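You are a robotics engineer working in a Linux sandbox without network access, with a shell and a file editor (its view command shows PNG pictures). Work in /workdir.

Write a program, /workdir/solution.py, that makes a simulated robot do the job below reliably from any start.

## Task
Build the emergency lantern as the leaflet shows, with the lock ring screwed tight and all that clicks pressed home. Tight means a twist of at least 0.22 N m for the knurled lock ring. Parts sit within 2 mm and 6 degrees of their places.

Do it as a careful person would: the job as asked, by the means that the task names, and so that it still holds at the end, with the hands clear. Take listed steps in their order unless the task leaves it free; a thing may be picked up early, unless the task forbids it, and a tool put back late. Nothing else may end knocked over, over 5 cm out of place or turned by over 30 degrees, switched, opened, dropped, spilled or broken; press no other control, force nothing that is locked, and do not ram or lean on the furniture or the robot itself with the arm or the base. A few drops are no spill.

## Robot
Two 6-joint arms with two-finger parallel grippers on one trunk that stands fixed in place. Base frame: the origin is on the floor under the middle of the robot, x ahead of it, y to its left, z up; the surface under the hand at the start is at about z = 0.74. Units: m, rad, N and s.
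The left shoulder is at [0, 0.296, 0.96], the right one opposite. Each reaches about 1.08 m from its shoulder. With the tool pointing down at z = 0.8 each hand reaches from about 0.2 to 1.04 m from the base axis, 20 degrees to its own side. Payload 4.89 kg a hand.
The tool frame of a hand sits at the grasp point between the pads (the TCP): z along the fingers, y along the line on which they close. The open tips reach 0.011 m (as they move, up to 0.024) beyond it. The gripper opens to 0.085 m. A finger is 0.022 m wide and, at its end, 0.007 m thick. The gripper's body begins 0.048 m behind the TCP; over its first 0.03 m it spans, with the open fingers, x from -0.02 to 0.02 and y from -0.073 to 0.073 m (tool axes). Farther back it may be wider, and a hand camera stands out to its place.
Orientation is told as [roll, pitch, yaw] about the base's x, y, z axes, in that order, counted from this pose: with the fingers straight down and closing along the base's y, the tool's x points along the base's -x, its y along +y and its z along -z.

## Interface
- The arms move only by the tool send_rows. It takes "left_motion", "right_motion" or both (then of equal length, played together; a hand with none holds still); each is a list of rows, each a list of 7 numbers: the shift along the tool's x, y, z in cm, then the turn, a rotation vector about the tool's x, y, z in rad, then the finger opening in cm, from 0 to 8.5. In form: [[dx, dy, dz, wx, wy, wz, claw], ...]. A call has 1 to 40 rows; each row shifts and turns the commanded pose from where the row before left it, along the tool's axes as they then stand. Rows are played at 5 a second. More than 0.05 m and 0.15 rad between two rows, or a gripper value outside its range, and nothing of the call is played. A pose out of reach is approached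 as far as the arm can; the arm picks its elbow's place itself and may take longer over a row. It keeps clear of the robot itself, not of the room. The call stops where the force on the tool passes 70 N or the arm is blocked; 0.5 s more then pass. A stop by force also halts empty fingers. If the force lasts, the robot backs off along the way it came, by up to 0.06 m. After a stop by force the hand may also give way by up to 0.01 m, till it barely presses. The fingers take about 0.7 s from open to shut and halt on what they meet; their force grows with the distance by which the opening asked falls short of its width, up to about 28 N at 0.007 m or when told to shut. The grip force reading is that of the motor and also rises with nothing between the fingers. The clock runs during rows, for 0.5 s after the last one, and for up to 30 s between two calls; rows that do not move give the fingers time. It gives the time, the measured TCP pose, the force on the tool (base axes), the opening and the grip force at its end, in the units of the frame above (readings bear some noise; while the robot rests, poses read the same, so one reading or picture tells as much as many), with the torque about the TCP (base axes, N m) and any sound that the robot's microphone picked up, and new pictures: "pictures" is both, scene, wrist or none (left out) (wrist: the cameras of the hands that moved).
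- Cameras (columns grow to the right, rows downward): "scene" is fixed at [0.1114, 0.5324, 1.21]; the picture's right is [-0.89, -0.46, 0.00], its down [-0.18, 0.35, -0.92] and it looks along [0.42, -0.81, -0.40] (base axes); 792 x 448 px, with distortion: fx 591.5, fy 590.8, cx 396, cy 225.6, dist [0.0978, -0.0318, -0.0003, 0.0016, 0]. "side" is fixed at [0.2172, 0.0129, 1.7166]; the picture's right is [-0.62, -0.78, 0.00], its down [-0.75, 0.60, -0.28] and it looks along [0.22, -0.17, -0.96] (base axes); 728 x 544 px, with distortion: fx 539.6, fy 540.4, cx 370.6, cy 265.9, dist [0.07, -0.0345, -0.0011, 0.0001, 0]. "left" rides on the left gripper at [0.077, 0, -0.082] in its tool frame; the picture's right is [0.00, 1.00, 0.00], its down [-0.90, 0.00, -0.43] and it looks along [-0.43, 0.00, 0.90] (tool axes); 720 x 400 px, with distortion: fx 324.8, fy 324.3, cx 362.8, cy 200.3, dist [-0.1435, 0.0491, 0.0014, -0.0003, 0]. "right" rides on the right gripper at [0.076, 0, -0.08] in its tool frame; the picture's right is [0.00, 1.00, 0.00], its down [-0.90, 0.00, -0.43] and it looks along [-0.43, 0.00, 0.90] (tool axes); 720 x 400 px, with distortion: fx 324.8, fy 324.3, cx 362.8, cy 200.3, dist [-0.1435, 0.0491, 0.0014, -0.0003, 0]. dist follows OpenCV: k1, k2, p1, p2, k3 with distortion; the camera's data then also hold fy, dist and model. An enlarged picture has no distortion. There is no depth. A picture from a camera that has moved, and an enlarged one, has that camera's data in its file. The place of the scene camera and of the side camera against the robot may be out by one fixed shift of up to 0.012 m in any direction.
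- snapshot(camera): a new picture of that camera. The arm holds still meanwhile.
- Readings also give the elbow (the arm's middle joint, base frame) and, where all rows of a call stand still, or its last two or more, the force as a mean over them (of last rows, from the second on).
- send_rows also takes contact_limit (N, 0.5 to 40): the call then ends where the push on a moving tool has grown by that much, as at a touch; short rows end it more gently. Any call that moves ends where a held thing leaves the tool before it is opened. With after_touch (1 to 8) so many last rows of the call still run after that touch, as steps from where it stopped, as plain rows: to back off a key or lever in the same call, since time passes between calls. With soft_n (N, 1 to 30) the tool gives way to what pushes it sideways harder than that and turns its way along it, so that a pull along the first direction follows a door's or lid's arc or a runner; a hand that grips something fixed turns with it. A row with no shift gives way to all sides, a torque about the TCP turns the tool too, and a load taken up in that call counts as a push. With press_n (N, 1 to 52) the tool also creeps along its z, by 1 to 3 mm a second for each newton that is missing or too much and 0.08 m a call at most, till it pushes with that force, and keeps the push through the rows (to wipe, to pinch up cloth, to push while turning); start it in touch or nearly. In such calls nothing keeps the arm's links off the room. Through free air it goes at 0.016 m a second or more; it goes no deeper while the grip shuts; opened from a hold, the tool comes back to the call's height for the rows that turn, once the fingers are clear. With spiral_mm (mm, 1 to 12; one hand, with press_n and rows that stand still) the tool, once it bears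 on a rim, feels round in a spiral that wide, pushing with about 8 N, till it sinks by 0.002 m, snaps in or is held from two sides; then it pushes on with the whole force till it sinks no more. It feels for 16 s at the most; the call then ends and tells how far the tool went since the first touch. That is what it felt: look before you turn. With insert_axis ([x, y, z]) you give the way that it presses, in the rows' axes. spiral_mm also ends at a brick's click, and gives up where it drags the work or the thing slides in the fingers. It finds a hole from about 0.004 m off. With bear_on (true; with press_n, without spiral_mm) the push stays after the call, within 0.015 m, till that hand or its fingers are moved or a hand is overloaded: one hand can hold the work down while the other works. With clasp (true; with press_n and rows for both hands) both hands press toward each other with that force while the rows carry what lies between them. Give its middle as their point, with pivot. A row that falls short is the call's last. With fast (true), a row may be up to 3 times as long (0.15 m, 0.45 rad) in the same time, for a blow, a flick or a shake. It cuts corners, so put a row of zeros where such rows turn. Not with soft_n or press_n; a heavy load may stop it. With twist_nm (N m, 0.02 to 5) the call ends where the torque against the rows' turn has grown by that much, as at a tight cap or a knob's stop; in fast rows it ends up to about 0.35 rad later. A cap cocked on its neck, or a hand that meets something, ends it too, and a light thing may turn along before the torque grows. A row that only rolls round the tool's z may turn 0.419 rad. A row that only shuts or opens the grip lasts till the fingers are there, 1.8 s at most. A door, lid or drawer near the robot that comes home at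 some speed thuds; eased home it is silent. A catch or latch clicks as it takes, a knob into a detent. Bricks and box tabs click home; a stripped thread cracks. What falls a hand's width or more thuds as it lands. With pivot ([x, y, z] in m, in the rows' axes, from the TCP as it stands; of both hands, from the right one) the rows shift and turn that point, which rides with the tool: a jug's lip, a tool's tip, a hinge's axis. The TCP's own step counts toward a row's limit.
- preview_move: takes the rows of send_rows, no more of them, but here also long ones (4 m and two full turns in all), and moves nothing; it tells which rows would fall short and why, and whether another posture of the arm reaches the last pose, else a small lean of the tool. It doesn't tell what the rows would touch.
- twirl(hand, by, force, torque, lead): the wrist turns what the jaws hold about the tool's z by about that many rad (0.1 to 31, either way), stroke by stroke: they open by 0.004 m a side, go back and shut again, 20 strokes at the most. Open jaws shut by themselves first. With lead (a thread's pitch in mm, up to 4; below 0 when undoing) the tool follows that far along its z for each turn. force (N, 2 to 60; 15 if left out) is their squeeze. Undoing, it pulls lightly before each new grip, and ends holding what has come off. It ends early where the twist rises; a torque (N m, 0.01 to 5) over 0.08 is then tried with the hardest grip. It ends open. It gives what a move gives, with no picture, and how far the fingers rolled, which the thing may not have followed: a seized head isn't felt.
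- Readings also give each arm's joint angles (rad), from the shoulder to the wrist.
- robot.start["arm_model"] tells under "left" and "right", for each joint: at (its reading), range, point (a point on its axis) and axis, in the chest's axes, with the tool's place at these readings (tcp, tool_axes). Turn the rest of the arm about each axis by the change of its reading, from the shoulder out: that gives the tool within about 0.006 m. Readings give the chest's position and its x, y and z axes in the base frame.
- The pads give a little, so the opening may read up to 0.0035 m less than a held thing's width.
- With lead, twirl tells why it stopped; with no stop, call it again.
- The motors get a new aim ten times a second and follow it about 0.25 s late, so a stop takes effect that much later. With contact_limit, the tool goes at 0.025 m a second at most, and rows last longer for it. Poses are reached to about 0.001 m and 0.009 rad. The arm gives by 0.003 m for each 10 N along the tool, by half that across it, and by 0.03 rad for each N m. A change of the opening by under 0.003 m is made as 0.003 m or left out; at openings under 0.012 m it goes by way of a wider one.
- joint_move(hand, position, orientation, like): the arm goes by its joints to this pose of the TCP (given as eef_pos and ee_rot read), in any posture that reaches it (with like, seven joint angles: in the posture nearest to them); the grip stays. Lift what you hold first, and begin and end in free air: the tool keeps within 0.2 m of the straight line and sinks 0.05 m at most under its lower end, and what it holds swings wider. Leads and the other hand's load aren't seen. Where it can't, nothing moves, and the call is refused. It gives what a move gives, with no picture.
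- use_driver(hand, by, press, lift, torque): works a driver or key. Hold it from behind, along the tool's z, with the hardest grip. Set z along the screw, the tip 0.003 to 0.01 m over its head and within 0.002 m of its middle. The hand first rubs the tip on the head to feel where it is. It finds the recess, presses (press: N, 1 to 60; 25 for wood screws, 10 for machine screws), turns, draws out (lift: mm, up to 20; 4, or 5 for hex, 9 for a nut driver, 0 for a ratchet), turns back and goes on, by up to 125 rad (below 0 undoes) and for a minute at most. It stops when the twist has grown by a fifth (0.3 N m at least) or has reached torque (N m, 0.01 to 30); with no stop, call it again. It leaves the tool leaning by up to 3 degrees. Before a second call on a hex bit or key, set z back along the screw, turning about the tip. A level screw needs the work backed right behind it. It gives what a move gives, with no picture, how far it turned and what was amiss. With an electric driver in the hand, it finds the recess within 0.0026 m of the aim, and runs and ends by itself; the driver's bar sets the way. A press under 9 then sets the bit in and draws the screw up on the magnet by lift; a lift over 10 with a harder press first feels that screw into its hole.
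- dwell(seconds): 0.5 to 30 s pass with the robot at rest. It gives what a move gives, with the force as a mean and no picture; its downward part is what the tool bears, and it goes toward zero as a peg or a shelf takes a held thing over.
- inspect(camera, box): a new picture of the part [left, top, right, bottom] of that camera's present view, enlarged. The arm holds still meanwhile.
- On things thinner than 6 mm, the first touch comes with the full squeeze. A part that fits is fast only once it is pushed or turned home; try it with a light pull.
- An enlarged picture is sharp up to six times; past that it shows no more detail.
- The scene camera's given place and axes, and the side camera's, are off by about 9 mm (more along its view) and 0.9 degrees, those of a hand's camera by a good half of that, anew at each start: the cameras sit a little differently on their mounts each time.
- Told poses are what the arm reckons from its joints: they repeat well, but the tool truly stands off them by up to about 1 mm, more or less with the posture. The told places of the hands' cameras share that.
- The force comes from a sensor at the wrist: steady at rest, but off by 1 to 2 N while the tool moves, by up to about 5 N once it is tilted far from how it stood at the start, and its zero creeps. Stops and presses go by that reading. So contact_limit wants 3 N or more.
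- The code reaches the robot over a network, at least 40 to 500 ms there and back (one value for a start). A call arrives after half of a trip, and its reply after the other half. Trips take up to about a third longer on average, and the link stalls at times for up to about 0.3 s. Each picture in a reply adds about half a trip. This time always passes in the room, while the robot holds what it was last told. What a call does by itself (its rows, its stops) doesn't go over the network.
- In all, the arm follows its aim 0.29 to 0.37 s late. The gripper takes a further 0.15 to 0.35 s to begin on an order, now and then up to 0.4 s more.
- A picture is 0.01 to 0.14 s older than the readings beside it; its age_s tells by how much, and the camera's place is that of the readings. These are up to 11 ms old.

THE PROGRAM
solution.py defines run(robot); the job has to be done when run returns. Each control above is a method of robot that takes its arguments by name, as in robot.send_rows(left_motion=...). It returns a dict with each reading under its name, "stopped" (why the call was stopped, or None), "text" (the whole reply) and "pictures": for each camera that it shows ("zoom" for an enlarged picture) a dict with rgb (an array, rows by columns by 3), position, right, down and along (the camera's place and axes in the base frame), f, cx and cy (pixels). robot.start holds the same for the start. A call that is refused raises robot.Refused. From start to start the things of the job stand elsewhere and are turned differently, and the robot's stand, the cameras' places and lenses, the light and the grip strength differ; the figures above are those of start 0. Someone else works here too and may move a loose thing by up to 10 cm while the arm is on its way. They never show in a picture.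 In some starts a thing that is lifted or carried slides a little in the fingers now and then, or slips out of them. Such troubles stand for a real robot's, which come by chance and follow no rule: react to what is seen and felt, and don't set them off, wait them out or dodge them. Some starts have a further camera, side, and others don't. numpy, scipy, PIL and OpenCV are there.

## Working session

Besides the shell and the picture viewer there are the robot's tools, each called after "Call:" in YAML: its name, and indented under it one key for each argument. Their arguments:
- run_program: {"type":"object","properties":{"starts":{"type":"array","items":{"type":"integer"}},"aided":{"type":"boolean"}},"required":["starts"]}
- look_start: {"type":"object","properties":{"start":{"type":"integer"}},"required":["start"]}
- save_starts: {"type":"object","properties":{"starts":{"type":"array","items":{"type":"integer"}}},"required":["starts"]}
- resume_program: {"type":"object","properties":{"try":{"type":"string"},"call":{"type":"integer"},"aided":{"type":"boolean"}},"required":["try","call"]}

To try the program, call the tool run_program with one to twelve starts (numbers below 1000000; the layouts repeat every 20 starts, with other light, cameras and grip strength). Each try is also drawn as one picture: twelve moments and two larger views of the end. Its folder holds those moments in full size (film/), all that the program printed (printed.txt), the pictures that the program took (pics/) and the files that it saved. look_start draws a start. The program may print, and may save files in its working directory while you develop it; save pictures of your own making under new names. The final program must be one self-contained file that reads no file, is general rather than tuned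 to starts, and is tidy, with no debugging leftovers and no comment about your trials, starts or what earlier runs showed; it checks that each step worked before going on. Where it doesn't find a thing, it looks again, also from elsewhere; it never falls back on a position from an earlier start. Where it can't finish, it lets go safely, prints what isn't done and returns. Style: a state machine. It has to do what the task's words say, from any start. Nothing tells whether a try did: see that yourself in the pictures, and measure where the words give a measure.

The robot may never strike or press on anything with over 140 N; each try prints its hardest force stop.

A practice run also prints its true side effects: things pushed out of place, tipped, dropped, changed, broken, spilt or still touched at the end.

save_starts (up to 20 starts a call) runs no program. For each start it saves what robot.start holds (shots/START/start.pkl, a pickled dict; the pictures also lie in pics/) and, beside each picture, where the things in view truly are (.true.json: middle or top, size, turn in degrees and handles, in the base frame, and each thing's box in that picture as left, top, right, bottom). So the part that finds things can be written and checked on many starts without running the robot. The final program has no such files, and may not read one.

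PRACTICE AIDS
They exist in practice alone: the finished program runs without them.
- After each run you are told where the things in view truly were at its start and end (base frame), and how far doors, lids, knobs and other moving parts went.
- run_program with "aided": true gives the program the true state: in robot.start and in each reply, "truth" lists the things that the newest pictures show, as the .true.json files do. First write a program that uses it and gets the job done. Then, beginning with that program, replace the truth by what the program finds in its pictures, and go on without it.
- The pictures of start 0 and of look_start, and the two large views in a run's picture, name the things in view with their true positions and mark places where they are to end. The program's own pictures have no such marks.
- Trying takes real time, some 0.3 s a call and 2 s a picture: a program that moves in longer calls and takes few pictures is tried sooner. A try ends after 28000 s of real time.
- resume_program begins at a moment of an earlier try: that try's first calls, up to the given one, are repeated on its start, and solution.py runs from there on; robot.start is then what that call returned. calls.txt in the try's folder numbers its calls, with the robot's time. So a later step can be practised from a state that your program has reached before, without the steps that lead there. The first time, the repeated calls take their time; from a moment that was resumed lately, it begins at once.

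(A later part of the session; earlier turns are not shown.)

View /workdir/runs/022_start1/film.png

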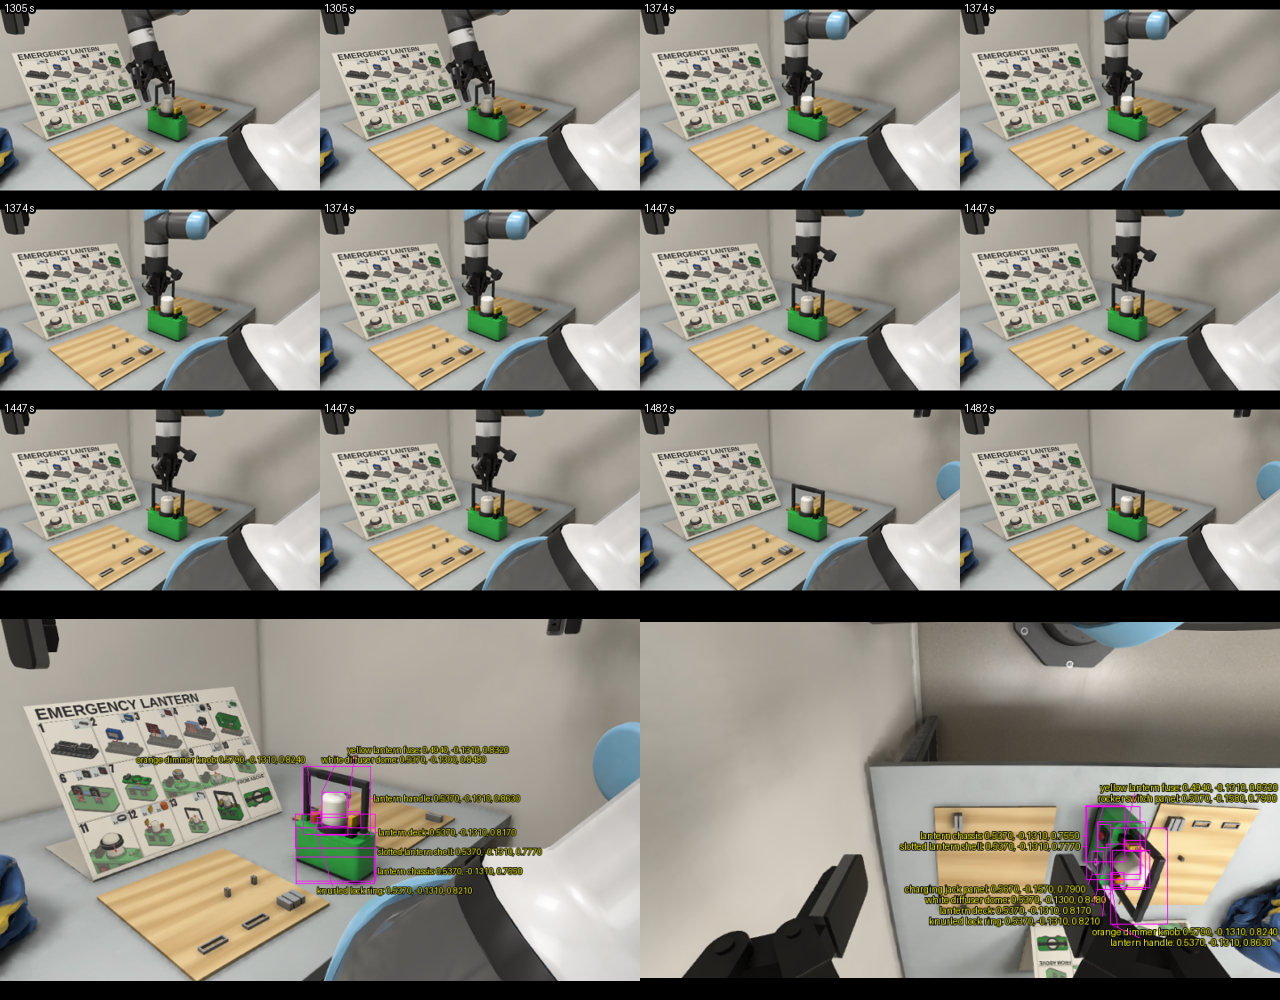

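```bash
cd /workdir; cat src/d_arm.py src/e_bench.py
```

```text
# ---------------------------------------------------------------- arms

class Link:
    """The connection to the robot; it keeps the newest reply."""

    def __init__(self, robot):
        self.robot, self.reply, self.clicks = robot, robot.start, 0

    def call(self, control, **arguments):
        try:
            self.reply = {**self.reply, **getattr(self.robot, control)(**arguments)}
        except self.robot.Refused as refusal:
            raise Trouble(f'{control} was refused: {refusal}') from refusal
        self.clicks += sum(line.startswith('heard') and ('snap' in line or 'click' in line) for line in self.reply['text'].splitlines())
        return self.reply


class Arm:
    UPPER, FORE, OFFSET, WRIST, HAND = 0.425, 0.392, 0.134, 0.1, 0.242

    def __init__(self, link, name):
        start = link.robot.start
        model = start['arm_model'][name]
        self.link, self.name, self.side = link, name, 1 if name == 'left' else -1
        self.base = np.add(start['chest position'], model['point'][0])
        self.limits = np.delete(np.array(model['range']), 2, 0)
        self.limits[2, 0], self.limits[4] = 0.15, (0.3, np.pi - 0.3)  # not with the elbow or the wrist stretched out
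        self.lens = start['pictures'][name]
        self.camera = Camera()
        self.opening, self.aimed = WIDE_OPEN, self.tool
        self.part, self.grip, self.span = None, None, 0  # what the hand holds, the tool's pose in its frame, and the opening then

    def reading(self, key):
        return np.array(self.link.reply[f'{self.name}_{key}'])

    @property
    def tool(self):
        return pose(self.reading('eef_pos'), Rotation.from_euler('xyz', self.reading('ee_rot')).as_matrix() @ TOOL_DOWN)

    @property
    def width(self):
        return float(self.reading('width'))

    @property
    def carried(self):
        return self.tool @ inverse(self.grip)

    @property
    def slipped(self):
        """Whether the fingers have shut further than what they held would let them."""
        return self.part is not None and self.width < min(0.5 * self.span, self.span - 0.6 * MM)

    @property
    def load(self):
        """Points on what the hand holds, in the tool's frame."""
        return apply(inverse(self.grip), self.part.mesh.cloud(8 * MM)) if self.part else np.zeros((0, 3))

    def posture(self, tools):
        """For tool poses (..., 4, 4): the joint angles, how far they are from their limits, and points along the links."""
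        x, z = tools[..., :3, 0], tools[..., :3, 2]
        centre = tools[..., :3, 3] - self.HAND * z
        out = centre - self.base
        radius = np.maximum(norm(out[..., :2]), 1.01 * self.OFFSET)
        heading = np.arctan2(out[..., 1], out[..., 0]) + self.side * np.arcsin(self.OFFSET / radius)
        ahead = np.stack([np.cos(heading), np.sin(heading), 0 * heading], -1)
        left = np.cross(UP, ahead)
        wrist_axis = unit(np.cross(z, left))
        wrist = centre - self.WRIST * wrist_axis
        reach, height = ((wrist - self.base) * ahead).sum(-1), wrist[..., 2] - self.base[2]
        elbow = np.arccos(np.clip((reach ** 2 + height ** 2 - self.UPPER ** 2 - self.FORE ** 2)
                                  / (2 * self.UPPER * self.FORE), -1, 1))
        shoulder = np.arctan2(reach, height) - np.arctan2(self.FORE * np.sin(elbow), self.UPPER + self.FORE * np.cos(elbow))
        pitch = shoulder + elbow + np.arctan2(wrist_axis[..., 2], (wrist_axis * ahead).sum(-1))
        bend = np.arccos(np.clip(-self.side * (z * left).sum(-1), -1, 1))
        roll = self.side * np.arctan2((np.cross(wrist_axis, x) * z).sum(-1), -(wrist_axis * x).sum(-1))
        angles = np.stack([-self.side * heading, shoulder, elbow, pitch, bend, roll], -1)
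        spare = np.minimum(angles - self.limits[:, 0], self.limits[:, 1] - angles).min(-1)
        outward = self.side * left
        joint = self.base + self.UPPER * (np.sin(shoulder)[..., None] * ahead + np.cos(shoulder)[..., None] * UP)
        housing = wrist + self.OFFSET * outward
        links = [joint + 0.015 * outward, (joint + housing) / 2, housing + 0.015 * outward, (housing + wrist) / 2,
                 wrist - 0.012 * wrist_axis, (wrist + centre) / 2, centre - 0.012 * z, centre + 0.06 * z]
        return angles, spare, np.stack(links, -2)

    def line(self, start, goal, step=0.045, angle=0.14):
        """Poses from start (left out) to goal, turning the way round that the last joint allows."""
        (lean_a, yaw_a), (lean_b, yaw_b) = (lean_and_yaw(T[:3, :3] @ TOOL_DOWN) for T in (start, goal))
        change = np.diff(self.posture(np.array([start, goal]))[0], axis=0)[0]
        by_joints = self.side * (change[5] - change[0])
        yaw = by_joints + wrapped(yaw_b - yaw_a - by_joints)
        shift = goal[:3, 3] - start[:3, 3]
        count = int(np.ceil(max(norm(shift) / step, (norm(lean_b - lean_a) + abs(yaw)) / angle, 1e-6)))
        shares = (np.r_[0.5:count, count] if count > 2 else np.arange(1, count + 1)) / count
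        return [pose(start[:3, 3] + s * shift, turn(lean_a + s * (lean_b - lean_a)) @ turn([0, 0, yaw_a + s * yaw]) @ TOOL_DOWN)
                for s in shares]

    def send(self, rows, **options):
        """Plays rows of (shift, turn) with the present opening; returns why they were stopped, if they were."""
        for row in rows:
            self.aimed = self.aimed @ pose(row[:3], turn(row[3:]))
        rows = [[*(100 * float(v) for v in row[:3]), *map(float, row[3:]), 100 * self.opening] for row in rows]
        for k in range(0, len(rows), 40):
            if self.link.call('send_rows', **{f'{self.name}_motion': rows[k:k + 40]}, **options)['stopped']:
                break
        # The arm lands within a step of its resolution from the aim; only a larger miss is taken in full.
        miss = twist(inverse(self.aimed) @ self.tool)
        miss *= np.repeat([1 if norm(part) > step else 0.25 for part, step in ((miss[:3], MM), (miss[3:], 0.009))], 3)
        self.aimed = self.aimed @ pose(miss[:3], turn(miss[3:]))
        if self.slipped:
            raise Missing(self.part)
        return self.link.reply['stopped']

    def follow(self, poses, **options):
        steps = [twist(inverse(a) @ b) for a, b in zip([self.aimed] + poses, poses)]
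        return self.send(steps + [np.zeros(6)] * 2, **options)

    def glide(self, *goals, step=0.045):
        """Moves through free air along straight lines."""
        poses = []
        for goal in goals:
            poses += self.line(poses[-1] if poses else self.aimed, goal, step)
        stopped = self.follow(poses)
        if stopped:
            raise Trouble(stopped)

    def aim(self, goal):
        """Goes slowly to a pose close by, and makes up for a miss."""
        for _ in range(3):
            self.glide(goal, step=0.015)
            distance, angle = apart(self.tool, goal)
            if distance < 0.75 * MM and angle < 0.008:
                break

    def feel(self, goal, limit, step=2 * MM):
        """Moves straight toward a pose until the push has grown by limit; returns whether it did."""
        return bool(self.follow(self.line(self.aimed, goal, step), contact_limit=limit))

    def set_opening(self, opening):
        self.opening = float(np.clip(opening, 0, WIDE_OPEN))
        return self.send([np.zeros(6)] * 2)

    def picture(self, centre=None, size=None, box=None):
        """An enlarged picture about `size` high round a point, or of a box of the plain picture."""
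        lens = self.lens
        if box is None:
            point = apply(inverse(self.tool @ self.camera.mount), centre)
            depth = max(point[2], 0.05)
            middle = cv2.projectPoints(np.array([[*point[:2], depth]]), np.zeros(3), np.zeros(3),
                                       np.array([[lens['f'], 0, lens['cx']], [0, lens['f'], lens['cy']], [0, 0, 1]]),
                                       np.array(lens['dist']))[0].ravel()
            whole = np.array(lens['rgb'].shape[1::-1])
            half = whole / 2 * np.clip(size * lens['f'] / depth / whole[1], 1 / 6, 1)
            middle = np.clip(middle, half, whole - half)
            box = [*(middle - half), *(middle + half)]
        for _ in range(3):
            before = self.tool
            shot = self.link.call('inspect', camera=self.name, box=[int(round(v)) for v in box])['pictures']['zoom']
            distance, angle = apart(before, self.tool)
            if distance < 0.25 * MM and angle < 0.0021:
                break
        held = [(self.part.mesh, self.carried)] if self.part else []
        return View(shot['rgb'], shot['f'], (shot['cx'], shot['cy']), self.tool, self.width, self.camera, held)


# ---------------------------------------------------------------- the bench

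class Bench:
    """What is known to stand where."""

    def __init__(self):
        self.boards, self.poses, self.built = [], {}, []

    @property
    def gap(self):
        """The middle of the strip of table between the boards."""
        return (self.boards[0][:3, 3] + self.boards[1][:3, 3]) / 2

    def things(self, *without):
        return [(PARTS[name].mesh, T) for name, T in self.poses.items() if name not in without] + list(zip(STANDS, self.boards))

    def group(self, name):
        """The parts that move together with this one."""
        return self.built if name in self.built else [name]

    def put(self, name, T):
        change = T @ inverse(self.poses.setdefault(name, T))
        for member in self.group(name):
            self.poses[member] = change @ self.poses[member]

    def seat(self, part):
        return self.poses[part.host] @ part.seat if part.host else self.work_spot(part)

    def work_spot(self, part):
        """Where the lantern is built: on the table between the boards, clear of loose parts."""
        terrain, points = Terrain(self, part.name), part.mesh.cloud(8 * MM)
        spots = [self.gap + [x, y, 0] for x in (-0.07, -0.05, -0.09, -0.02, 0.02) for y in (0.01, -0.015, 0.035)]
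        return pose(max(spots, key=lambda spot: sum(terrain.room(points + spot, margin).min() > -MM for margin in (4, 12, 22))))


@lru_cache(None)
def hand_points(narrow_mm, wide_mm):
    """Points on the finger ends, close together, and on the rest of the hand, as it goes from one opening to another."""
    fine = np.vstack([gripper_mesh(opening).cloud(3 * MM) for opening in {narrow_mm, wide_mm}])
    coarse, limit = gripper_mesh(wide_mm).cloud(8 * MM), tip_of(wide_mm * MM) - 30 * MM
    return np.float32(fine[fine[:, 2] > limit]), np.float32(coarse[coarse[:, 2] <= limit])


class Terrain:
    """How high everything stands, as a map, with the leaflet, the cloth and the wall as places to keep out of."""

    def __init__(self, bench, *without):
        right = bench.boards[0][:3, 3]
        self.corner = right[:2] + [-0.45, -0.3]
        x, y = np.ogrid[-0.45:0.45:MM, -0.3:0.9:MM]
        leaflet = np.minimum((x - 0.195) * 2.1, 0.27) * ((y > -0.03) & (y < 0.48))
        cloth = np.minimum(2 * np.minimum(y - 0.62, x + 0.06), 0.14)
        self.heights = np.float32(TABLE + np.maximum(np.maximum(leaflet, cloth), y < -0.243))
        self.wall = right[1] - 0.243
        drawn = np.zeros_like(self.heights)
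        faces = np.concatenate([apply(T, mesh.points)[mesh.quads[mesh.normals @ T[2, :3] > 0.05]]
                                for mesh, T in bench.things(*without) + [(BOARD.mesh, T) for T in bench.boards]])
        for face in faces[np.argsort(faces[..., 2].max(1))]:
            cv2.fillConvexPoly(drawn, np.int32((face[:, 1::-1] - self.corner[::-1]) / MM * 16), float(face[:, 2].max()), shift=4)
        self.heights = np.maximum(self.heights, drawn)
        self.widened = {0: self.heights}

    def room(self, points, margin_mm):
        """How far points are above whatever stands within a margin of them."""
        if margin_mm not in self.widened:
            form = cv2.MORPH_ELLIPSE if margin_mm < 8 else cv2.MORPH_RECT
            self.widened[margin_mm] = cv2.dilate(self.heights, cv2.getStructuringElement(form, (2 * margin_mm + 1,) * 2))
        i, j = (np.clip(((points[..., k] - float(self.corner[k])) / MM + 0.5).astype(np.int32), 0, self.heights.shape[k] - 1) for k in (0, 1))
        return points[..., 2] - self.widened[margin_mm][i, j]

    def clears(self, tools, points, margin_mm, over):
        """For each tool pose, whether the points of the hand keep clear."""
        tools = np.float32(tools)
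        return self.room(points @ tools[:, :3, :3].transpose(0, 2, 1) + tools[:, None, :3, 3], margin_mm).min(1) > over

    def reachable(self, arm, tools, reserve=1):
        """For each tool pose, whether the arm gets there with its links clear; a goal wants more reserve than a path."""
        _, spare, links = arm.posture(tools)
        return (spare > 0.04 + 0.11 * reserve) & (self.room(links, 40).min(-1) > 0.04 + 0.01 * reserve) \
            & (links[..., 1].min(-1) > self.wall + 0.062 + 0.003 * reserve)

    def passable(self, arm, tools, margin_mm, reserve=1):
        """For each tool pose, whether the arm and the hand, with what it holds, have room there."""
        points = np.vstack([gripper_mesh(round(opening / MM)).cloud(8 * MM) for opening in {arm.width, arm.opening}] + [arm.load])
        return self.reachable(arm, tools, reserve) & self.clears(tools, points, margin_mm, margin_mm * MM)

    def route(self, arm, goal):
        """Way points to a goal: straight if that is free, else up, over and down."""
        start = arm.tool

        def free(a, b, margin_mm, floor=0.):
            tools = np.array([a] + arm.line(a, b, 0.015, 0.1))
            lowest = (tools[:, 2, :3] @ np.vstack([arm.load, [0, 0, 0.025]]).T).min(1) + tools[:, 2, 3]
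            return lowest.min() > floor and self.passable(arm, tools, margin_mm, 0).all()

        def drawn_in(T, height, pull):
            toward = unit((arm.base - T[:3, 3]) * [1, 1, 0]) + [0, 0.5 * (T[1, 3] < self.wall + 0.2), 0]
            return pose([*(T[:3, 3] + pull * toward)[:2], max(height, T[2, 3])], T[:3, :3])

        # Long moves stay higher than any loose part, which may have been put somewhere else meanwhile.
        floor = TABLE + 0.07 if apart(start, goal)[0] > 0.1 else 0
        if free(start, goal, 10, floor):
            return [goal]
        for pull in (0, 0.04, 0.08, 0.14, 0.2):
            for height in np.arange(min(start[2, 3], goal[2, 3]), 1.16, 0.025):
                ups = [[raised(T, 0.5 * max(height - T[2, 3], 0)), drawn_in(T, height, pull)] for T in (start, goal)]
                if free(ups[0][1], ups[1][1], 15, floor) and (pull == 0 or all(free(*pair, 4) for pair in ups)):
                    return (ups[0] + ups[1][::-1] if pull else [ups[0][1], ups[1][1]]) + [goal]
        raise Trouble('there is no free way for the arm')


def way_out(tool):
    """Upward, as nearly as the hand can go without brushing what lies between its fingers."""
    return unit(UP - tool[..., :3, 1] * tool[..., 2:3, 1])


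@dataclass
class Plan:
    arm: Arm
    grip: np.ndarray  # the tool's pose in the part's frame
    width: float
    gap: float  # between each pad and the part as the hand comes down
    origin: np.ndarray  # the part's pose where the hand takes it
    place: np.ndarray  # and where it lets go
    room: float  # how far each pad may back off there
    purpose: str  # 'fit' it in its seat, lay it down to 'regrip' it, or just 'shift' it out of a corner
    cost: float


class Holds:
    """All grips on a part at one pose, and what each would cost each arm; a cost is a lower bound until it is checked."""
    CLEARANCES = (2.5, 1, 0.7, 1), (4, 2, 1.2, 0.3), (7, 4, 2, 0)  # gap, margin beside, margin below, cost

    def __init__(self, terrain, arms, grips, widths, ways, rise):
        self.terrain, self.tools, self.widths = terrain, ways[:, None] @ grips, widths
        tilt = np.arccos(np.clip(-self.tools[..., 2, 2], -1, 1))
        left = (tilt < np.radians(62)) & (abs(self.tools[..., 2, 1]) < 0.45)
        for width in np.unique(self.widths):
            chosen = left & (self.widths == width)
            corners = np.unique(gripper_mesh(round(width / MM)).points, axis=0)
            left[chosen] = terrain.clears(self.tools[chosen], np.float32(corners), 1, 0.7 * MM)
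        self.costs, self.gaps = np.full((len(arms), *left.shape), np.inf), np.zeros(left.shape)
        tools = self.tools[left]
        for costs, arm in zip(self.costs, arms):
            angles = arm.posture(tools)[0]
            strain = 1.5 * tilt[left] ** 2 + 0.8 * ramp(angles[:, 2], 0.8, 0.3) + 0.01 * angles[:, 5] ** 2
            costs[left] = np.where(terrain.reachable(arm, tools) & terrain.reachable(arm, raised(tools, rise)), strain, np.inf)

    @property
    def bounds(self):
        """For each arm and grip, the cost with the part the best way round."""
        return self.costs.min(1)

    def check(self, arms, grips):
        """Works out the room for the best way round of these grips; returns whether that was known of all."""
        ways = self.costs[arms, :, grips].argmin(1)
        ways, grips = np.unique([ways, grips], axis=1)
        ways, grips = (index[self.gaps[ways, grips] == 0] for index in (ways, grips))
        for width in np.unique(self.widths[grips]):
            chosen = self.widths[grips] == width
            tools, extra, gaps = self.tools[ways[chosen], grips[chosen]], np.full(chosen.sum(), np.inf), np.full(chosen.sum(), -1.)
            left = np.arange(len(tools))
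            for gap, beside, below, cost in self.CLEARANCES:
                fingers, body = hand_points(round(width / MM), round(width / MM + 2 * gap))
                for back in (0, 0.02):
                    left = left[self.terrain.clears(shifted(tools[left], back * way_out(tools[left])), fingers, beside, below * MM)]
                left = left[self.terrain.clears(tools[left], body, beside + 3, below * MM + MM)]
                extra[left], gaps[left] = cost, gap * MM
            self.costs[:, ways[chosen], grips[chosen]] += extra
            self.gaps[ways[chosen], grips[chosen]] = gaps
        return not len(grips)

    def chosen(self, arm, grip):
        way = self.costs[arm, :, grip].argmin()
        return self.tools[way, grip], self.gaps[way, grip]


class Planner:
    """Chooses an arm and a grip that suit both where a part lies and where it is to go."""
    DETOUR = 3  # the cost of setting the part down on the way

    def __init__(self, bench, arms, part):
        self.bench, self.arms, self.part = bench, arms, part
        self.terrain = Terrain(bench, part.name)
        (self.grips, self.widths, self.flaws), self.ways = part.grips, part.symmetries

    def holds(self, T, rise=0.07):
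        return Holds(self.terrain, self.arms, self.grips, self.widths, T @ self.ways, rise)

    def free_spots(self, count):
        """Level places to set the part down, with room all round, between the boards if possible."""
        x, y = np.mgrid[-0.15:0.12:0.01, -0.33:0.33:0.01]
        spots = self.bench.gap + np.column_stack([x.ravel(), y.ravel(), 0 * x.ravel()])
        spots[:, 2] -= self.terrain.room(spots, 0)
        rim = np.vstack([circle(share * (self.part.mesh.radius + 5 * MM), n=24) for share in (0.35, 0.7, 1)]) @ np.eye(2, 3)
        spots = spots[(abs(self.terrain.room(spots[:, None] + rim, 2)).max(1) < MM) & (spots[:, 2] < BOARD_TOP + MM)]
        room = sum(self.terrain.room(spots, margin) > -8 * MM for margin in (25, 35, 45, 60, 75)) - 6 * norm(spots - self.bench.gap)
        chosen = []
        for spot in spots[np.argsort(-room)]:
            if len(chosen) < count and all(norm(spot - other) > 0.1 for other in chosen):
                chosen.append(spot)
        return chosen

    def bounds(self, here, there):
        return here.bounds + there.bounds + self.flaws

    def between(self, here, there, purpose):
        """The cheapest plan with a grip that has room at both ends, or None."""
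        while True:
            total = self.bounds(here, there)
            best = np.argsort(total, axis=None)[:min(40, np.isfinite(total).sum())]
            if not len(best):
                return None
            arms, grips = np.unravel_index(best, total.shape)
            if all([end.check(arms[:1], grips[:1]) for end in (here, there)]):
                (tool, gap), (goal, room) = (end.chosen(arms[0], grips[0]) for end in (here, there))
                origin = self.bench.poses[self.part.name]
                grip = inverse(origin) @ tool
                return Plan(self.arms[arms[0]], grip, self.widths[grips[0]], gap, origin, goal @ inverse(grip), room, purpose, total.min())
            here.check(arms, grips)
            there.check(arms, grips)

    def cost(self, here, there):
        plan = self.between(here, there, 'regrip')
        return plan.cost if plan else np.inf

    def plan(self):
        """The first move of the cheapest way to the seat, by way of up to two other places."""
        part, here = self.part, self.holds(self.bench.poses[self.part.name])
        end = self.holds(self.bench.seat(part), part.entry + 0.04)
        plans = [plan for plan in [self.between(here, end, 'fit')] if plan]
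        if all(plan.cost > 6.5 for plan in plans):
            yaws = [0] if part.ways == ROUND else np.arange(8) * np.pi / 4
            stops = [self.holds(part.placed(spot, lying(side, yaw))) for spot in self.free_spots(3) for side in part.stands for yaw in yaws]
            onward = [self.DETOUR + self.cost(stop, end) for stop in stops]
            for stop, rest in zip(stops, onward):
                plan = self.between(here, stop, 'regrip')
                if plan:
                    further = [self.DETOUR + self.bounds(stop, other).min() + last for other, last in zip(stops, onward) if last < rest - self.DETOUR]
                    plan.cost += min([rest] + further)
                    plans.append(plan)
        plans = [plan for plan in plans if plan.cost < np.inf] or self.shifts()
        if not plans:
            raise Trouble(f'no grip takes the {part.name} to its seat')
        return min(plans, key=lambda plan: plan.cost)

    def shifts(self):
        """Plans that take the part to a free spot and leave it lying on the same side."""
        part, T = self.part, self.bench.poses[self.part.name]
        (self.grips, self.widths, self.flaws), self.ways = part.pinches(T), np.eye(4)[None]
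        here, spots = self.holds(T), self.free_spots(2)
        stops = (self.holds(part.placed(spot, turn(yaw * UP) @ R)) for spot in spots for yaw in (0, 2, 4) for R in (part.level(T), T[:3, :3]))
        return [plan for plan in (self.between(here, stop, 'shift') for stop in stops) if plan]
```

```bash
cd /workdir; cat src/a_geometry.py src/b_table.py
```

```text
"""Builds the emergency lantern of the leaflet.

The hand cameras are calibrated on the finger pads, the parts are found by fitting their
shapes to the pictures, and each part is taken with a grip that also suits its seat.
Lengths are metres, except in the shape and grip tables, which are millimetres.
"""
from collections import Counter
from dataclasses import dataclass
from functools import cached_property, lru_cache
from itertools import product

import cv2
import numpy as np
from scipy.spatial import ConvexHull
from scipy.spatial.transform import Rotation

MM = 1e-3
UP = np.array([0., 0., 1.])
TOOL_DOWN = np.diag([-1., 1., -1.])
TABLE = 0.74
BOARD_TOP = TABLE + 6 * MM
WIDE_OPEN = 85 * MM


class Trouble(Exception):
    """A step did not work; the state machine decides how to go on."""


class Missing(Trouble):
    """A part is not where it was thought to be."""

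    def __init__(self, part):
        super().__init__(f'the {part.name} is not where it was')
        self.part = part


def first(entry):
    return entry[0]


# ---------------------------------------------------------------- poses

def turn(vector):
    return cv2.Rodrigues(np.asarray(vector, float))[0]


def turn_vector(R):
    return Rotation.from_matrix(R).as_rotvec()


def pose(position=(0, 0, 0), R=np.eye(3)):
    T = np.eye(4)
    T[:3, :3], T[:3, 3] = R, position
    return T


def twist(T):
    return np.r_[T[:3, 3], turn_vector(T[:3, :3])]


def spin(angle):
    return pose(R=turn([0, 0, angle]))


def hand_down(position, yaw=0.):
    return pose(position, turn(yaw * UP) @ TOOL_DOWN)


def shifted(T, shift):
    T = T.copy()
    T[..., :3, 3] += shift
    return T


def raised(T, height):
    return shifted(T, height * UP)


def inverse(T):
    return pose(-T[:3, :3].T @ T[:3, 3], T[:3, :3].T)


def apply(T, points):
    return np.asarray(points) @ T[:3, :3].T + T[:3, 3]


def norm(v):
    return np.sqrt(np.einsum('...i,...i', v, v))


def unit(v):
    return v / np.maximum(norm(v), 1e-12)[..., None]


def swing(a, b):
    """The shortest turn that takes the unit vector a to b, as a rotation vector."""
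    axis = np.cross(a, b)
    if norm(axis) < 1e-9:
        return np.zeros(3) if np.dot(a, b) > 0 else np.pi * unit(np.cross(a, np.roll(a, 1) + [0, 1e-3, 0]))
    return unit(axis) * np.arctan2(norm(axis), np.dot(a, b))


def lean_and_yaw(R):
    """Splits R into a lean of its z axis and a yaw: R = turn(lean) @ turn(yaw * UP)."""
    lean = swing(UP, R[:, 2])
    level = turn(-lean) @ R
    return lean, np.arctan2(level[1, 0], level[0, 0])


def wrapped(angle):
    return (angle + np.pi) % (2 * np.pi) - np.pi


def apart(A, B):
    """The distance and the angle between two poses."""
    return norm(A[:3, 3] - B[:3, 3]), norm(turn_vector(A[:3, :3].T @ B[:3, :3]))


# ---------------------------------------------------------------- meshes

def rect(width, depth, radius=0, x=0, y=0):
    corners = []
    for k, (sx, sy) in enumerate(((1, 1), (-1, 1), (-1, -1), (1, -1))):
        for a in (np.linspace(0, np.pi / 2, 6) + k * np.pi / 2 if radius else [0]):
            corners.append((x + sx * (width / 2 - radius) + radius * np.cos(a),
                            y + sy * (depth / 2 - radius) + radius * np.sin(a)))
    return np.array(corners)


def circle(radius, x=0, y=0, n=32):
    a = np.arange(n) * 2 * np.pi / n
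    return np.stack([x + radius * np.cos(a), y + radius * np.sin(a)], 1)


def loft(*levels, capped=True):
    """A solid through a list of (outline, height)."""
    rings = [np.column_stack([outline, np.broadcast_to(z, len(outline))]) for outline, z in levels]
    if capped:
        first, last = (np.broadcast_to(r.mean(0), r.shape) for r in (rings[0], rings[-1]))
        rings = [first] + rings + [last]
    return np.array(rings)


def box(width, depth, bottom, top, x=0, y=0, radius=0):
    outline = rect(width, depth, radius, x, y)
    return loft((outline, bottom), (outline, top))


def lathe(*profile, x=0, y=0, n=32, capped=True):
    return loft(*[(circle(r, x, y, n), z) for r, z in profile], capped=capped)


def socket(outer, inner, bottom, top, floor, x=0, y=0, lead=1.2):
    wall, hole = rect(*outer, 0, x, y), rect(*inner, 0, x, y)
    mouth = rect(inner[0] + 2 * lead, inner[1] + 2 * lead, 0, x, y)
    return loft((wall, bottom), (wall, top), (mouth, top), (hole, top - lead), (hole, floor))


def facing(solid):
    """Lays a solid down so that its height points to the front (-y) and its y points up."""
    return np.stack([solid[..., 0], -solid[..., 2], solid[..., 1]], -1)


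class Mesh:
    """Solids (in millimetres), each with the tone that it shows in a picture."""

    def __init__(self, solids):
        points, quads, edges, sides, owner = [], [], [], [], []
        for k, (solid, _) in enumerate(solids):
            levels, around, _ = solid.shape
            v = np.arange(levels * around).reshape(levels, around) + sum(map(len, points))
            w = np.roll(v, -1, 1)
            f = np.arange((levels - 1) * around).reshape(-1, around) + len(owner)
            quads.append(np.stack([v[:-1], w[:-1], w[1:], v[1:]], -1).reshape(-1, 4))
            edges += [np.stack([v[:-1], w[:-1]], -1), np.stack([v[:-1], v[1:]], -1)]
            sides += [np.stack([f, np.roll(f, 1, 0)], -1), np.stack([np.roll(f, 1, 1), f], -1)]
            points.append(solid.reshape(-1, 3) * MM)
            owner += [k] * f.size
        self.tones = [tone for _, tone in solids]
        self.owner = np.array(owner)
        self.points, self.quads = np.vstack(points), np.vstack(quads)
        corners = self.points[self.quads]
        cross = np.cross(corners[:, 2] - corners[:, 0], corners[:, 3] - corners[:, 1])
        self.areas, self.normals, self.centres = norm(cross) / 2, unit(cross), corners.mean(1)
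        edges, sides = (np.vstack([a.reshape(-1, 2) for a in group]) for group in (edges, sides))
        bend = (self.normals[sides[:, 0]] * self.normals[sides[:, 1]]).sum(1)
        real = (norm(self.points[edges[:, 0]] - self.points[edges[:, 1]]) > 2e-5) & (bend < 0.9999)
        self.edges, self.sides, self.sharp = edges[real], sides[real], bend[real] < 0.85
        halves = np.vstack([self.quads[:, [0, 1, 2]], self.quads[:, [0, 2, 3]]])
        a, b, c = self.points[halves.T]
        real = norm(np.cross(b - a, c - a)) > 1e-8
        self.triangles, self.triangle_face = halves[real], np.tile(np.arange(len(self.quads)), 2)[real]
        self.middle = (self.points.min(0) + self.points.max(0)) / 2
        self.radius = norm(self.points - self.middle).max()

    def fronts(self, eye):
        return ((eye - self.centres) * self.normals).sum(1) > 0

    @lru_cache(None)
    def cloud(self, spacing=3 * MM):
        """Points all over the surface, edges and corners included."""
        found = []
        for a, b, c, d in self.points[self.quads]:
            s, t = (np.linspace(0, 1, int(np.ceil(max(norm(p), norm(q)) / spacing)) + 1)
                    for p, q in ((b - a, c - d), (d - a, c - b)))
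            s, t = s[:, None, None], t[:, None]
            found.append(((a + (b - a) * s) * (1 - t) + (d + (c - d) * s) * t).reshape(-1, 3))
        found = np.vstack(found)
        return found[np.unique(np.round(found / spacing * 2.5), axis=0, return_index=True)[1]]

    @cached_property
    def spots(self):
        """Points inside the faces that have a known tone, and the face of each."""
        weight = self.areas / np.sqrt(np.bincount(self.owner, self.areas))[self.owner]
        weight = np.cumsum(weight * np.array([tone is not None for tone in self.tones])[self.owner])
        k = np.arange(360 if weight[-1] else 0)
        face = np.searchsorted(weight, (k + 0.5) / 360 * weight[-1])
        s, t = (0.12 + 0.76 * (k[:, None] * step % 1) for step in (0.7549, 0.5698))
        a, b, c, d = self.points[self.quads[face].T]
        return (a + (b - a) * s) * (1 - t) + (d + (c - d) * s) * t, face


# ---------------------------------------------------------------- parts

SIDES = {'bottom': (0, 0, -1), 'top': (0, 0, 1), 'front': (0, -1, 0), 'back': (0, 1, 0), 'left': (-1, 0, 0), 'right': (1, 0, 0)}
FLANKS = 'front', 'back', 'left', 'right'
QUARTER_TURNS = Rotation.create_group('O').as_matrix().round()
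ROUND = 0
X, Y, Z = range(3)


def lying(side, yaw):
    return turn(yaw * UP) @ turn(swing(np.array(SIDES[side], float), -UP))


@dataclass(eq=False)
class Part:
    name: str
    shape: list
    host: str = None  # the part that its seat is measured from
    seat: tuple = (0, 0, 0)
    entry: float = 0  # how far above its seat it can first touch the lantern
    zones: tuple = ()  # (axis, middle, size) of the blocks that the pads may close on
    ways: int = 1  # how many ways round it fits its seat
    rests: tuple = ('bottom',)  # the sides that it is likely to lie on
    stands: tuple = ('bottom',)  # the sides that it may be set down on
    press: tuple = None  # for a part that clicks: the height of the face to press on, and the opening that suits it
    loose: float = 0  # how far above its seat it may rest before it is pressed or screwed home

    def __post_init__(self):
        self.mesh, self.tone = Mesh(self.shape), self.shape[0][1]
        self.seat, self.entry, self.loose = pose(np.array(self.seat) * MM), self.entry * MM, self.loose * MM
        self.telling = 0 if self.tone in ('white', 'grey', None) else 0.6  # how far its tone tells it from the table
        self.body = Mesh([entry for entry in self.shape if entry[1]] or self.shape)
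        self.size = np.ptp(self.body.points, axis=0)
        self.middle = self.size[2] / 2 * UP
        hull = ConvexHull(self.body.points)
        self.hull, self.planes = self.body.points[hull.vertices] - self.middle, hull.equations
        count = self.ways or 24
        self.symmetries = np.array([spin(2 * np.pi * k / count) for k in range(count)])
        turns = []
        for R in QUARTER_TURNS:
            if abs(abs(R) @ self.size - self.size).max() < 4.5 * MM and not any(self.same_way(R, other) for other in turns):
                turns.append(R)
        self.lookalikes = [pose(self.middle, R) @ pose(-self.middle) for R in turns]

    def same_way(self, A, B, limit=0.2):
        """Whether two rotations leave the part the same way round."""
        x, _, z = (A[:3, :3] * B[:3, :3]).sum(0)
        return min(z, {ROUND: 1, 1: x, 2: abs(x)}[self.ways]) > np.cos(limit)

    def alike(self, A, B):
        near = norm(apply(A, self.middle) - apply(B, self.middle)) < 3 * MM
        return near and any(self.same_way(A, B @ alike) for alike in self.lookalikes)

    def overlaps(self, T, things):
        """Whether one of the things, other than a stand, reaches well into the part."""
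        for mesh, other in (thing for thing in things if thing[0] not in STANDS):
            cores = [mesh.middle] * (4 if mesh.radius < 0.045 else 0)
            points = apply(inverse(T) @ other, np.vstack([mesh.cloud(), *cores]))
            points = points[norm(points - self.middle) < self.mesh.radius]
            if ((points @ self.planes[:, :3].T + self.planes[:, 3]).max(1) < -3.5 * MM).sum() > 3:
                return True
        return False

    def height_lying(self, R):
        """How high its middle is over what it lies on."""
        return -((self.mesh.points - self.middle) @ R[2]).min()

    def placed(self, spot, R):
        return pose(spot + self.height_lying(R) * UP, R) @ pose(-self.middle)

    def rest_of(self, T):
        return max(SIDES, key=lambda side: -T[2, :3] @ SIDES[side])

    def level(self, T):
        """T's rotation with the lean taken out."""
        return turn(swing(T[:3, :3] @ SIDES[self.rest_of(T)], -UP)) @ T[:3, :3]

    @lru_cache(None)
    def level_turns(self, rests):
        """Rotations that cover the ways in which the part may lie on these sides, save those that look alike."""
        same = [T[:3, :3] for T in self.lookalikes if abs(T[:3, :3]) @ self.size @ self.size > 0.995 * self.size @ self.size]
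        count = int(np.clip(self.mesh.radius / (1.5 * MM), 12, 36))
        turns = []
        for R in (lying(side, yaw) for side in rests for yaw in np.arange(2 * count) * np.pi / count):
            if not any(self.same_way(R @ alike, other, 0.02) for alike in same for other in turns):
                turns.append(R)
        return turns

    @cached_property
    def grips(self):
        """All ways to hold the part: the tool's poses in its frame, the widths held, and how poor each hold is."""
        found = []
        for axis, middle, size in self.zones:
            middle, size = np.array(middle) * MM, np.array(size) * MM
            width, face = size[axis], np.where(np.arange(3) == axis, 0, size)
            face = (np.mgrid[:16, :16].reshape(2, -1).T / 16 - 15 / 32) @ np.delete(np.diag(face), axis, 0)
            for degrees in range(0, 360, 15):
                y = np.eye(3)[axis]
                z = turn(np.radians(degrees) * y) @ -np.eye(3)[X if axis == Z else Z]
                R = np.column_stack([np.cross(y, z), y, z])
                (u, _, v), cloud = (face @ R).T, (self.mesh.cloud(1.5 * MM) - middle) @ R
                beside = abs(cloud[:, 1]) - width / 2
                shares = [0] if self.ways == ROUND else [0, -0.5, 0.5] if degrees % 90 == 0 else np.linspace(-0.9, 0.9, 9)
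                for aside in np.array(shares) * (u.max() + 4 * MM):
                    off = abs(cloud[:, 0] - aside)
                    lanes = ((off < 12 * MM) & (beside > 0.3 * MM) & (beside < 20 * MM), -0.8 * MM), \
                        ((off < 21 * MM) & (beside > 0.3 * MM), 36 * MM), (off < 45 * MM, 52 * MM)
                    deepest = min(v.max() + 3 * MM, *(cloud[lane, 2].min(initial=1) + room for lane, room in lanes))
                    for depth in np.arange(deepest, v.min() + 3 * MM, -max(1.3 * MM, np.ptp(v) / 16)):
                        touched = face[(abs(u - aside) < 10.5 * MM) & (v < depth - 0.3 * MM) & (v > depth - 36 * MM)]
                        if len(touched) / 256 * size.prod() / width > 20 * MM ** 2:
                            spread = np.sqrt(touched.var(0).sum())
                            lever = norm((middle + touched.mean(0) - self.middle)[:2])
                            cost = (3 * MM / spread) ** 2 + lever / 0.06 + abs(aside) / 0.05
                            G = pose(middle + R @ [aside, 0, depth - tip_of(width)], R)
                            found += [(G @ spin(half), width, cost) for half in (0, np.pi)[:1 + (self.ways == 1)]]
        return [np.array(column) for column in zip(*found)]

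    def pinches(self, T):
        """Like grips, but across any corners of the part as it lies at T: enough to shift it, though not to fit it."""
        found = []
        for yaw, lean in product(np.radians(range(0, 360, 10)), np.radians(np.arange(-45, 46, 7.5))):
            R = T[:3, :3].T @ turn(yaw * UP) @ turn([0, lean, 0]) @ TOOL_DOWN
            across, (u, y, v) = (self.mesh.points - self.middle) @ R[:, 1], ((self.body.cloud() - self.middle) @ R).T
            width = 2 * MM * np.ceil(np.ptp(across) / (2 * MM) - 0.2)
            for aside in (0, -4 * MM, 4 * MM):
                touch = max(v[(abs(u - aside) < 9.5 * MM) & (side > side.max() - 2.5 * MM)].min(initial=1) for side in (y, -y))
                for depth in np.arange(2.5, 14, 1.2) * MM if width < 0.078 and touch < 1 else ():
                    tcp = R @ [aside, (across.min() + across.max()) / 2, touch + depth - tip_of(width)]
                    found.append((pose(self.middle + tcp, R), width, (6 * MM / depth) ** 2 + abs(aside) / 0.01))
        return [np.array(column) for column in zip(*found)]


def round_zone(radius, bottom, top):
    return (Y, (0, 0, (bottom + top) / 2), (6, 2 * radius, top - bottom)),


def block_zones(middle, size):
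    return (X, middle, size), (Y, middle, size)


PANEL = dict(entry=30, zones=block_zones((0, 0, 16), (31, 7.2, 32)), rests=('bottom', 'front', 'back'))
BOARD = Part('board', [(box(270, 230, 0, 6), 'wood')], ways=2)
PARTS = {part.name: part for part in (
    Part('chassis', chassis_shape(), zones=((Y, (-26.1, 11, 18), (57.4, 25.4, 9.8)), *block_zones((36.1, 7, 21.5), (34.9, 30.8, 16.8)))),
    Part('battery', battery_shape(), 'chassis', (-26.1, 11, 13.1), 10, block_zones((0, 0, 17.9), (51.8, 19.7, 35.8)), stands=tuple(SIDES)),
    Part('card', card_shape(), 'chassis', (-26.1, -8, 13), 18, ((Y, (0, 0, 21), (50, 1.6, 42)),), stands=()),
    Part('relay', relay_shape(), 'chassis', (36.1, 7, 25), 17, block_zones((0, 0, 13), (27.8, 23.7, 26)), 2, FLANKS + ('bottom',), FLANKS, (26, 0), 6),
    Part('shell', shell_shape(), 'chassis', (0, 0, 7.5), 48, ((Y, (0, 0, 28.9), (32, 58, 57.8)),), stands=('bottom', 'top', 'back'), press=(57.8, 48), loose=1.5),
    Part('rocker', rocker_shape(), 'shell', (-30.15, -27.55, 26), **PANEL),
    Part('jack', jack_shape(), 'shell', (30.15, -27.55, 26), **PANEL),
    Part('deck', deck_shape(), 'shell', (0, 0, 57.8), 5,
         ((Y, (0, 0, 4), (110, 58, 7.9)), *block_zones((-43.35, 0, 17.6), (13.8, 34.2, 19.2))), press=(16.6, 36), loose=1.5),
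    Part('diode', diode_shape(), 'deck', (0, 0, 8), 9, round_zone(17.1, 0, 18), ROUND),
    Part('reflector', reflector_shape(), 'deck', (0, 0, 26), 8, round_zone(18.05, 0, 18), ROUND),
    Part('dome', dome_shape(), 'deck', (0, 0, 15), 30, round_zone(21.4, 2.5, 46), ROUND),
    Part('ring', ring_shape(), 'deck', (0, 0, 8.2), 61, round_zone(29, 0, 12), ROUND, loose=4.5),
    Part('fuse', fuse_shape(), 'deck', (-43.35, 0, 22.2), 18, (*block_zones((0, 0, 10.7), (8.6, 29.1, 21.4)), (Z, (0, 0, 4.25), (4, 21, 34.3))), 2,
         ('left', 'right', 'bottom'), ('left', 'right'), (21.4, 0), 6),
    Part('knob', knob_shape(), 'deck', (42.25, 0, 10.5), 9, round_zone(8.95, 0, 14), ROUND, press=(15, 0), loose=7),
    Part('handle', handle_shape(), 'deck', (0, 0, 8.1), 10, ((Y, (0, 0, 90.7), (69.5, 13.4, 11.6)), (X, (61.4, 0, 55), (7.6, 11.4, 60))), 2, stands=('front',), press=(96.5, 0), loose=7),
)}
EASIEST_FIRST = 'deck shell handle chassis battery card dome ring knob fuse diode relay rocker jack reflector'.split()
LAMP_PARTS = 'deck handle dome ring knob fuse diode reflector'.split()

# The grey stands on the right and on the left board.
STANDS = (Mesh([(solid, None) for solid in (box(35, 15.5, 6, 20, -108, -70), box(18, 14, 6, 16, 120, -61.4), box(18, 14, 6, 16, 120, 61.4))]),
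          Mesh([(solid, None) for solid in (box(30, 33, 6, 19.5, -95, -72.5), box(9, 7, 6, 20, -13, -19.5), box(9, 7, 6, 20, -13, -70.5),
                                            *(socket((14.5, 39), (9.5, 34), 6, 10, 6, -95, y, 0.1) for y in (65, -5.5)))]))
```

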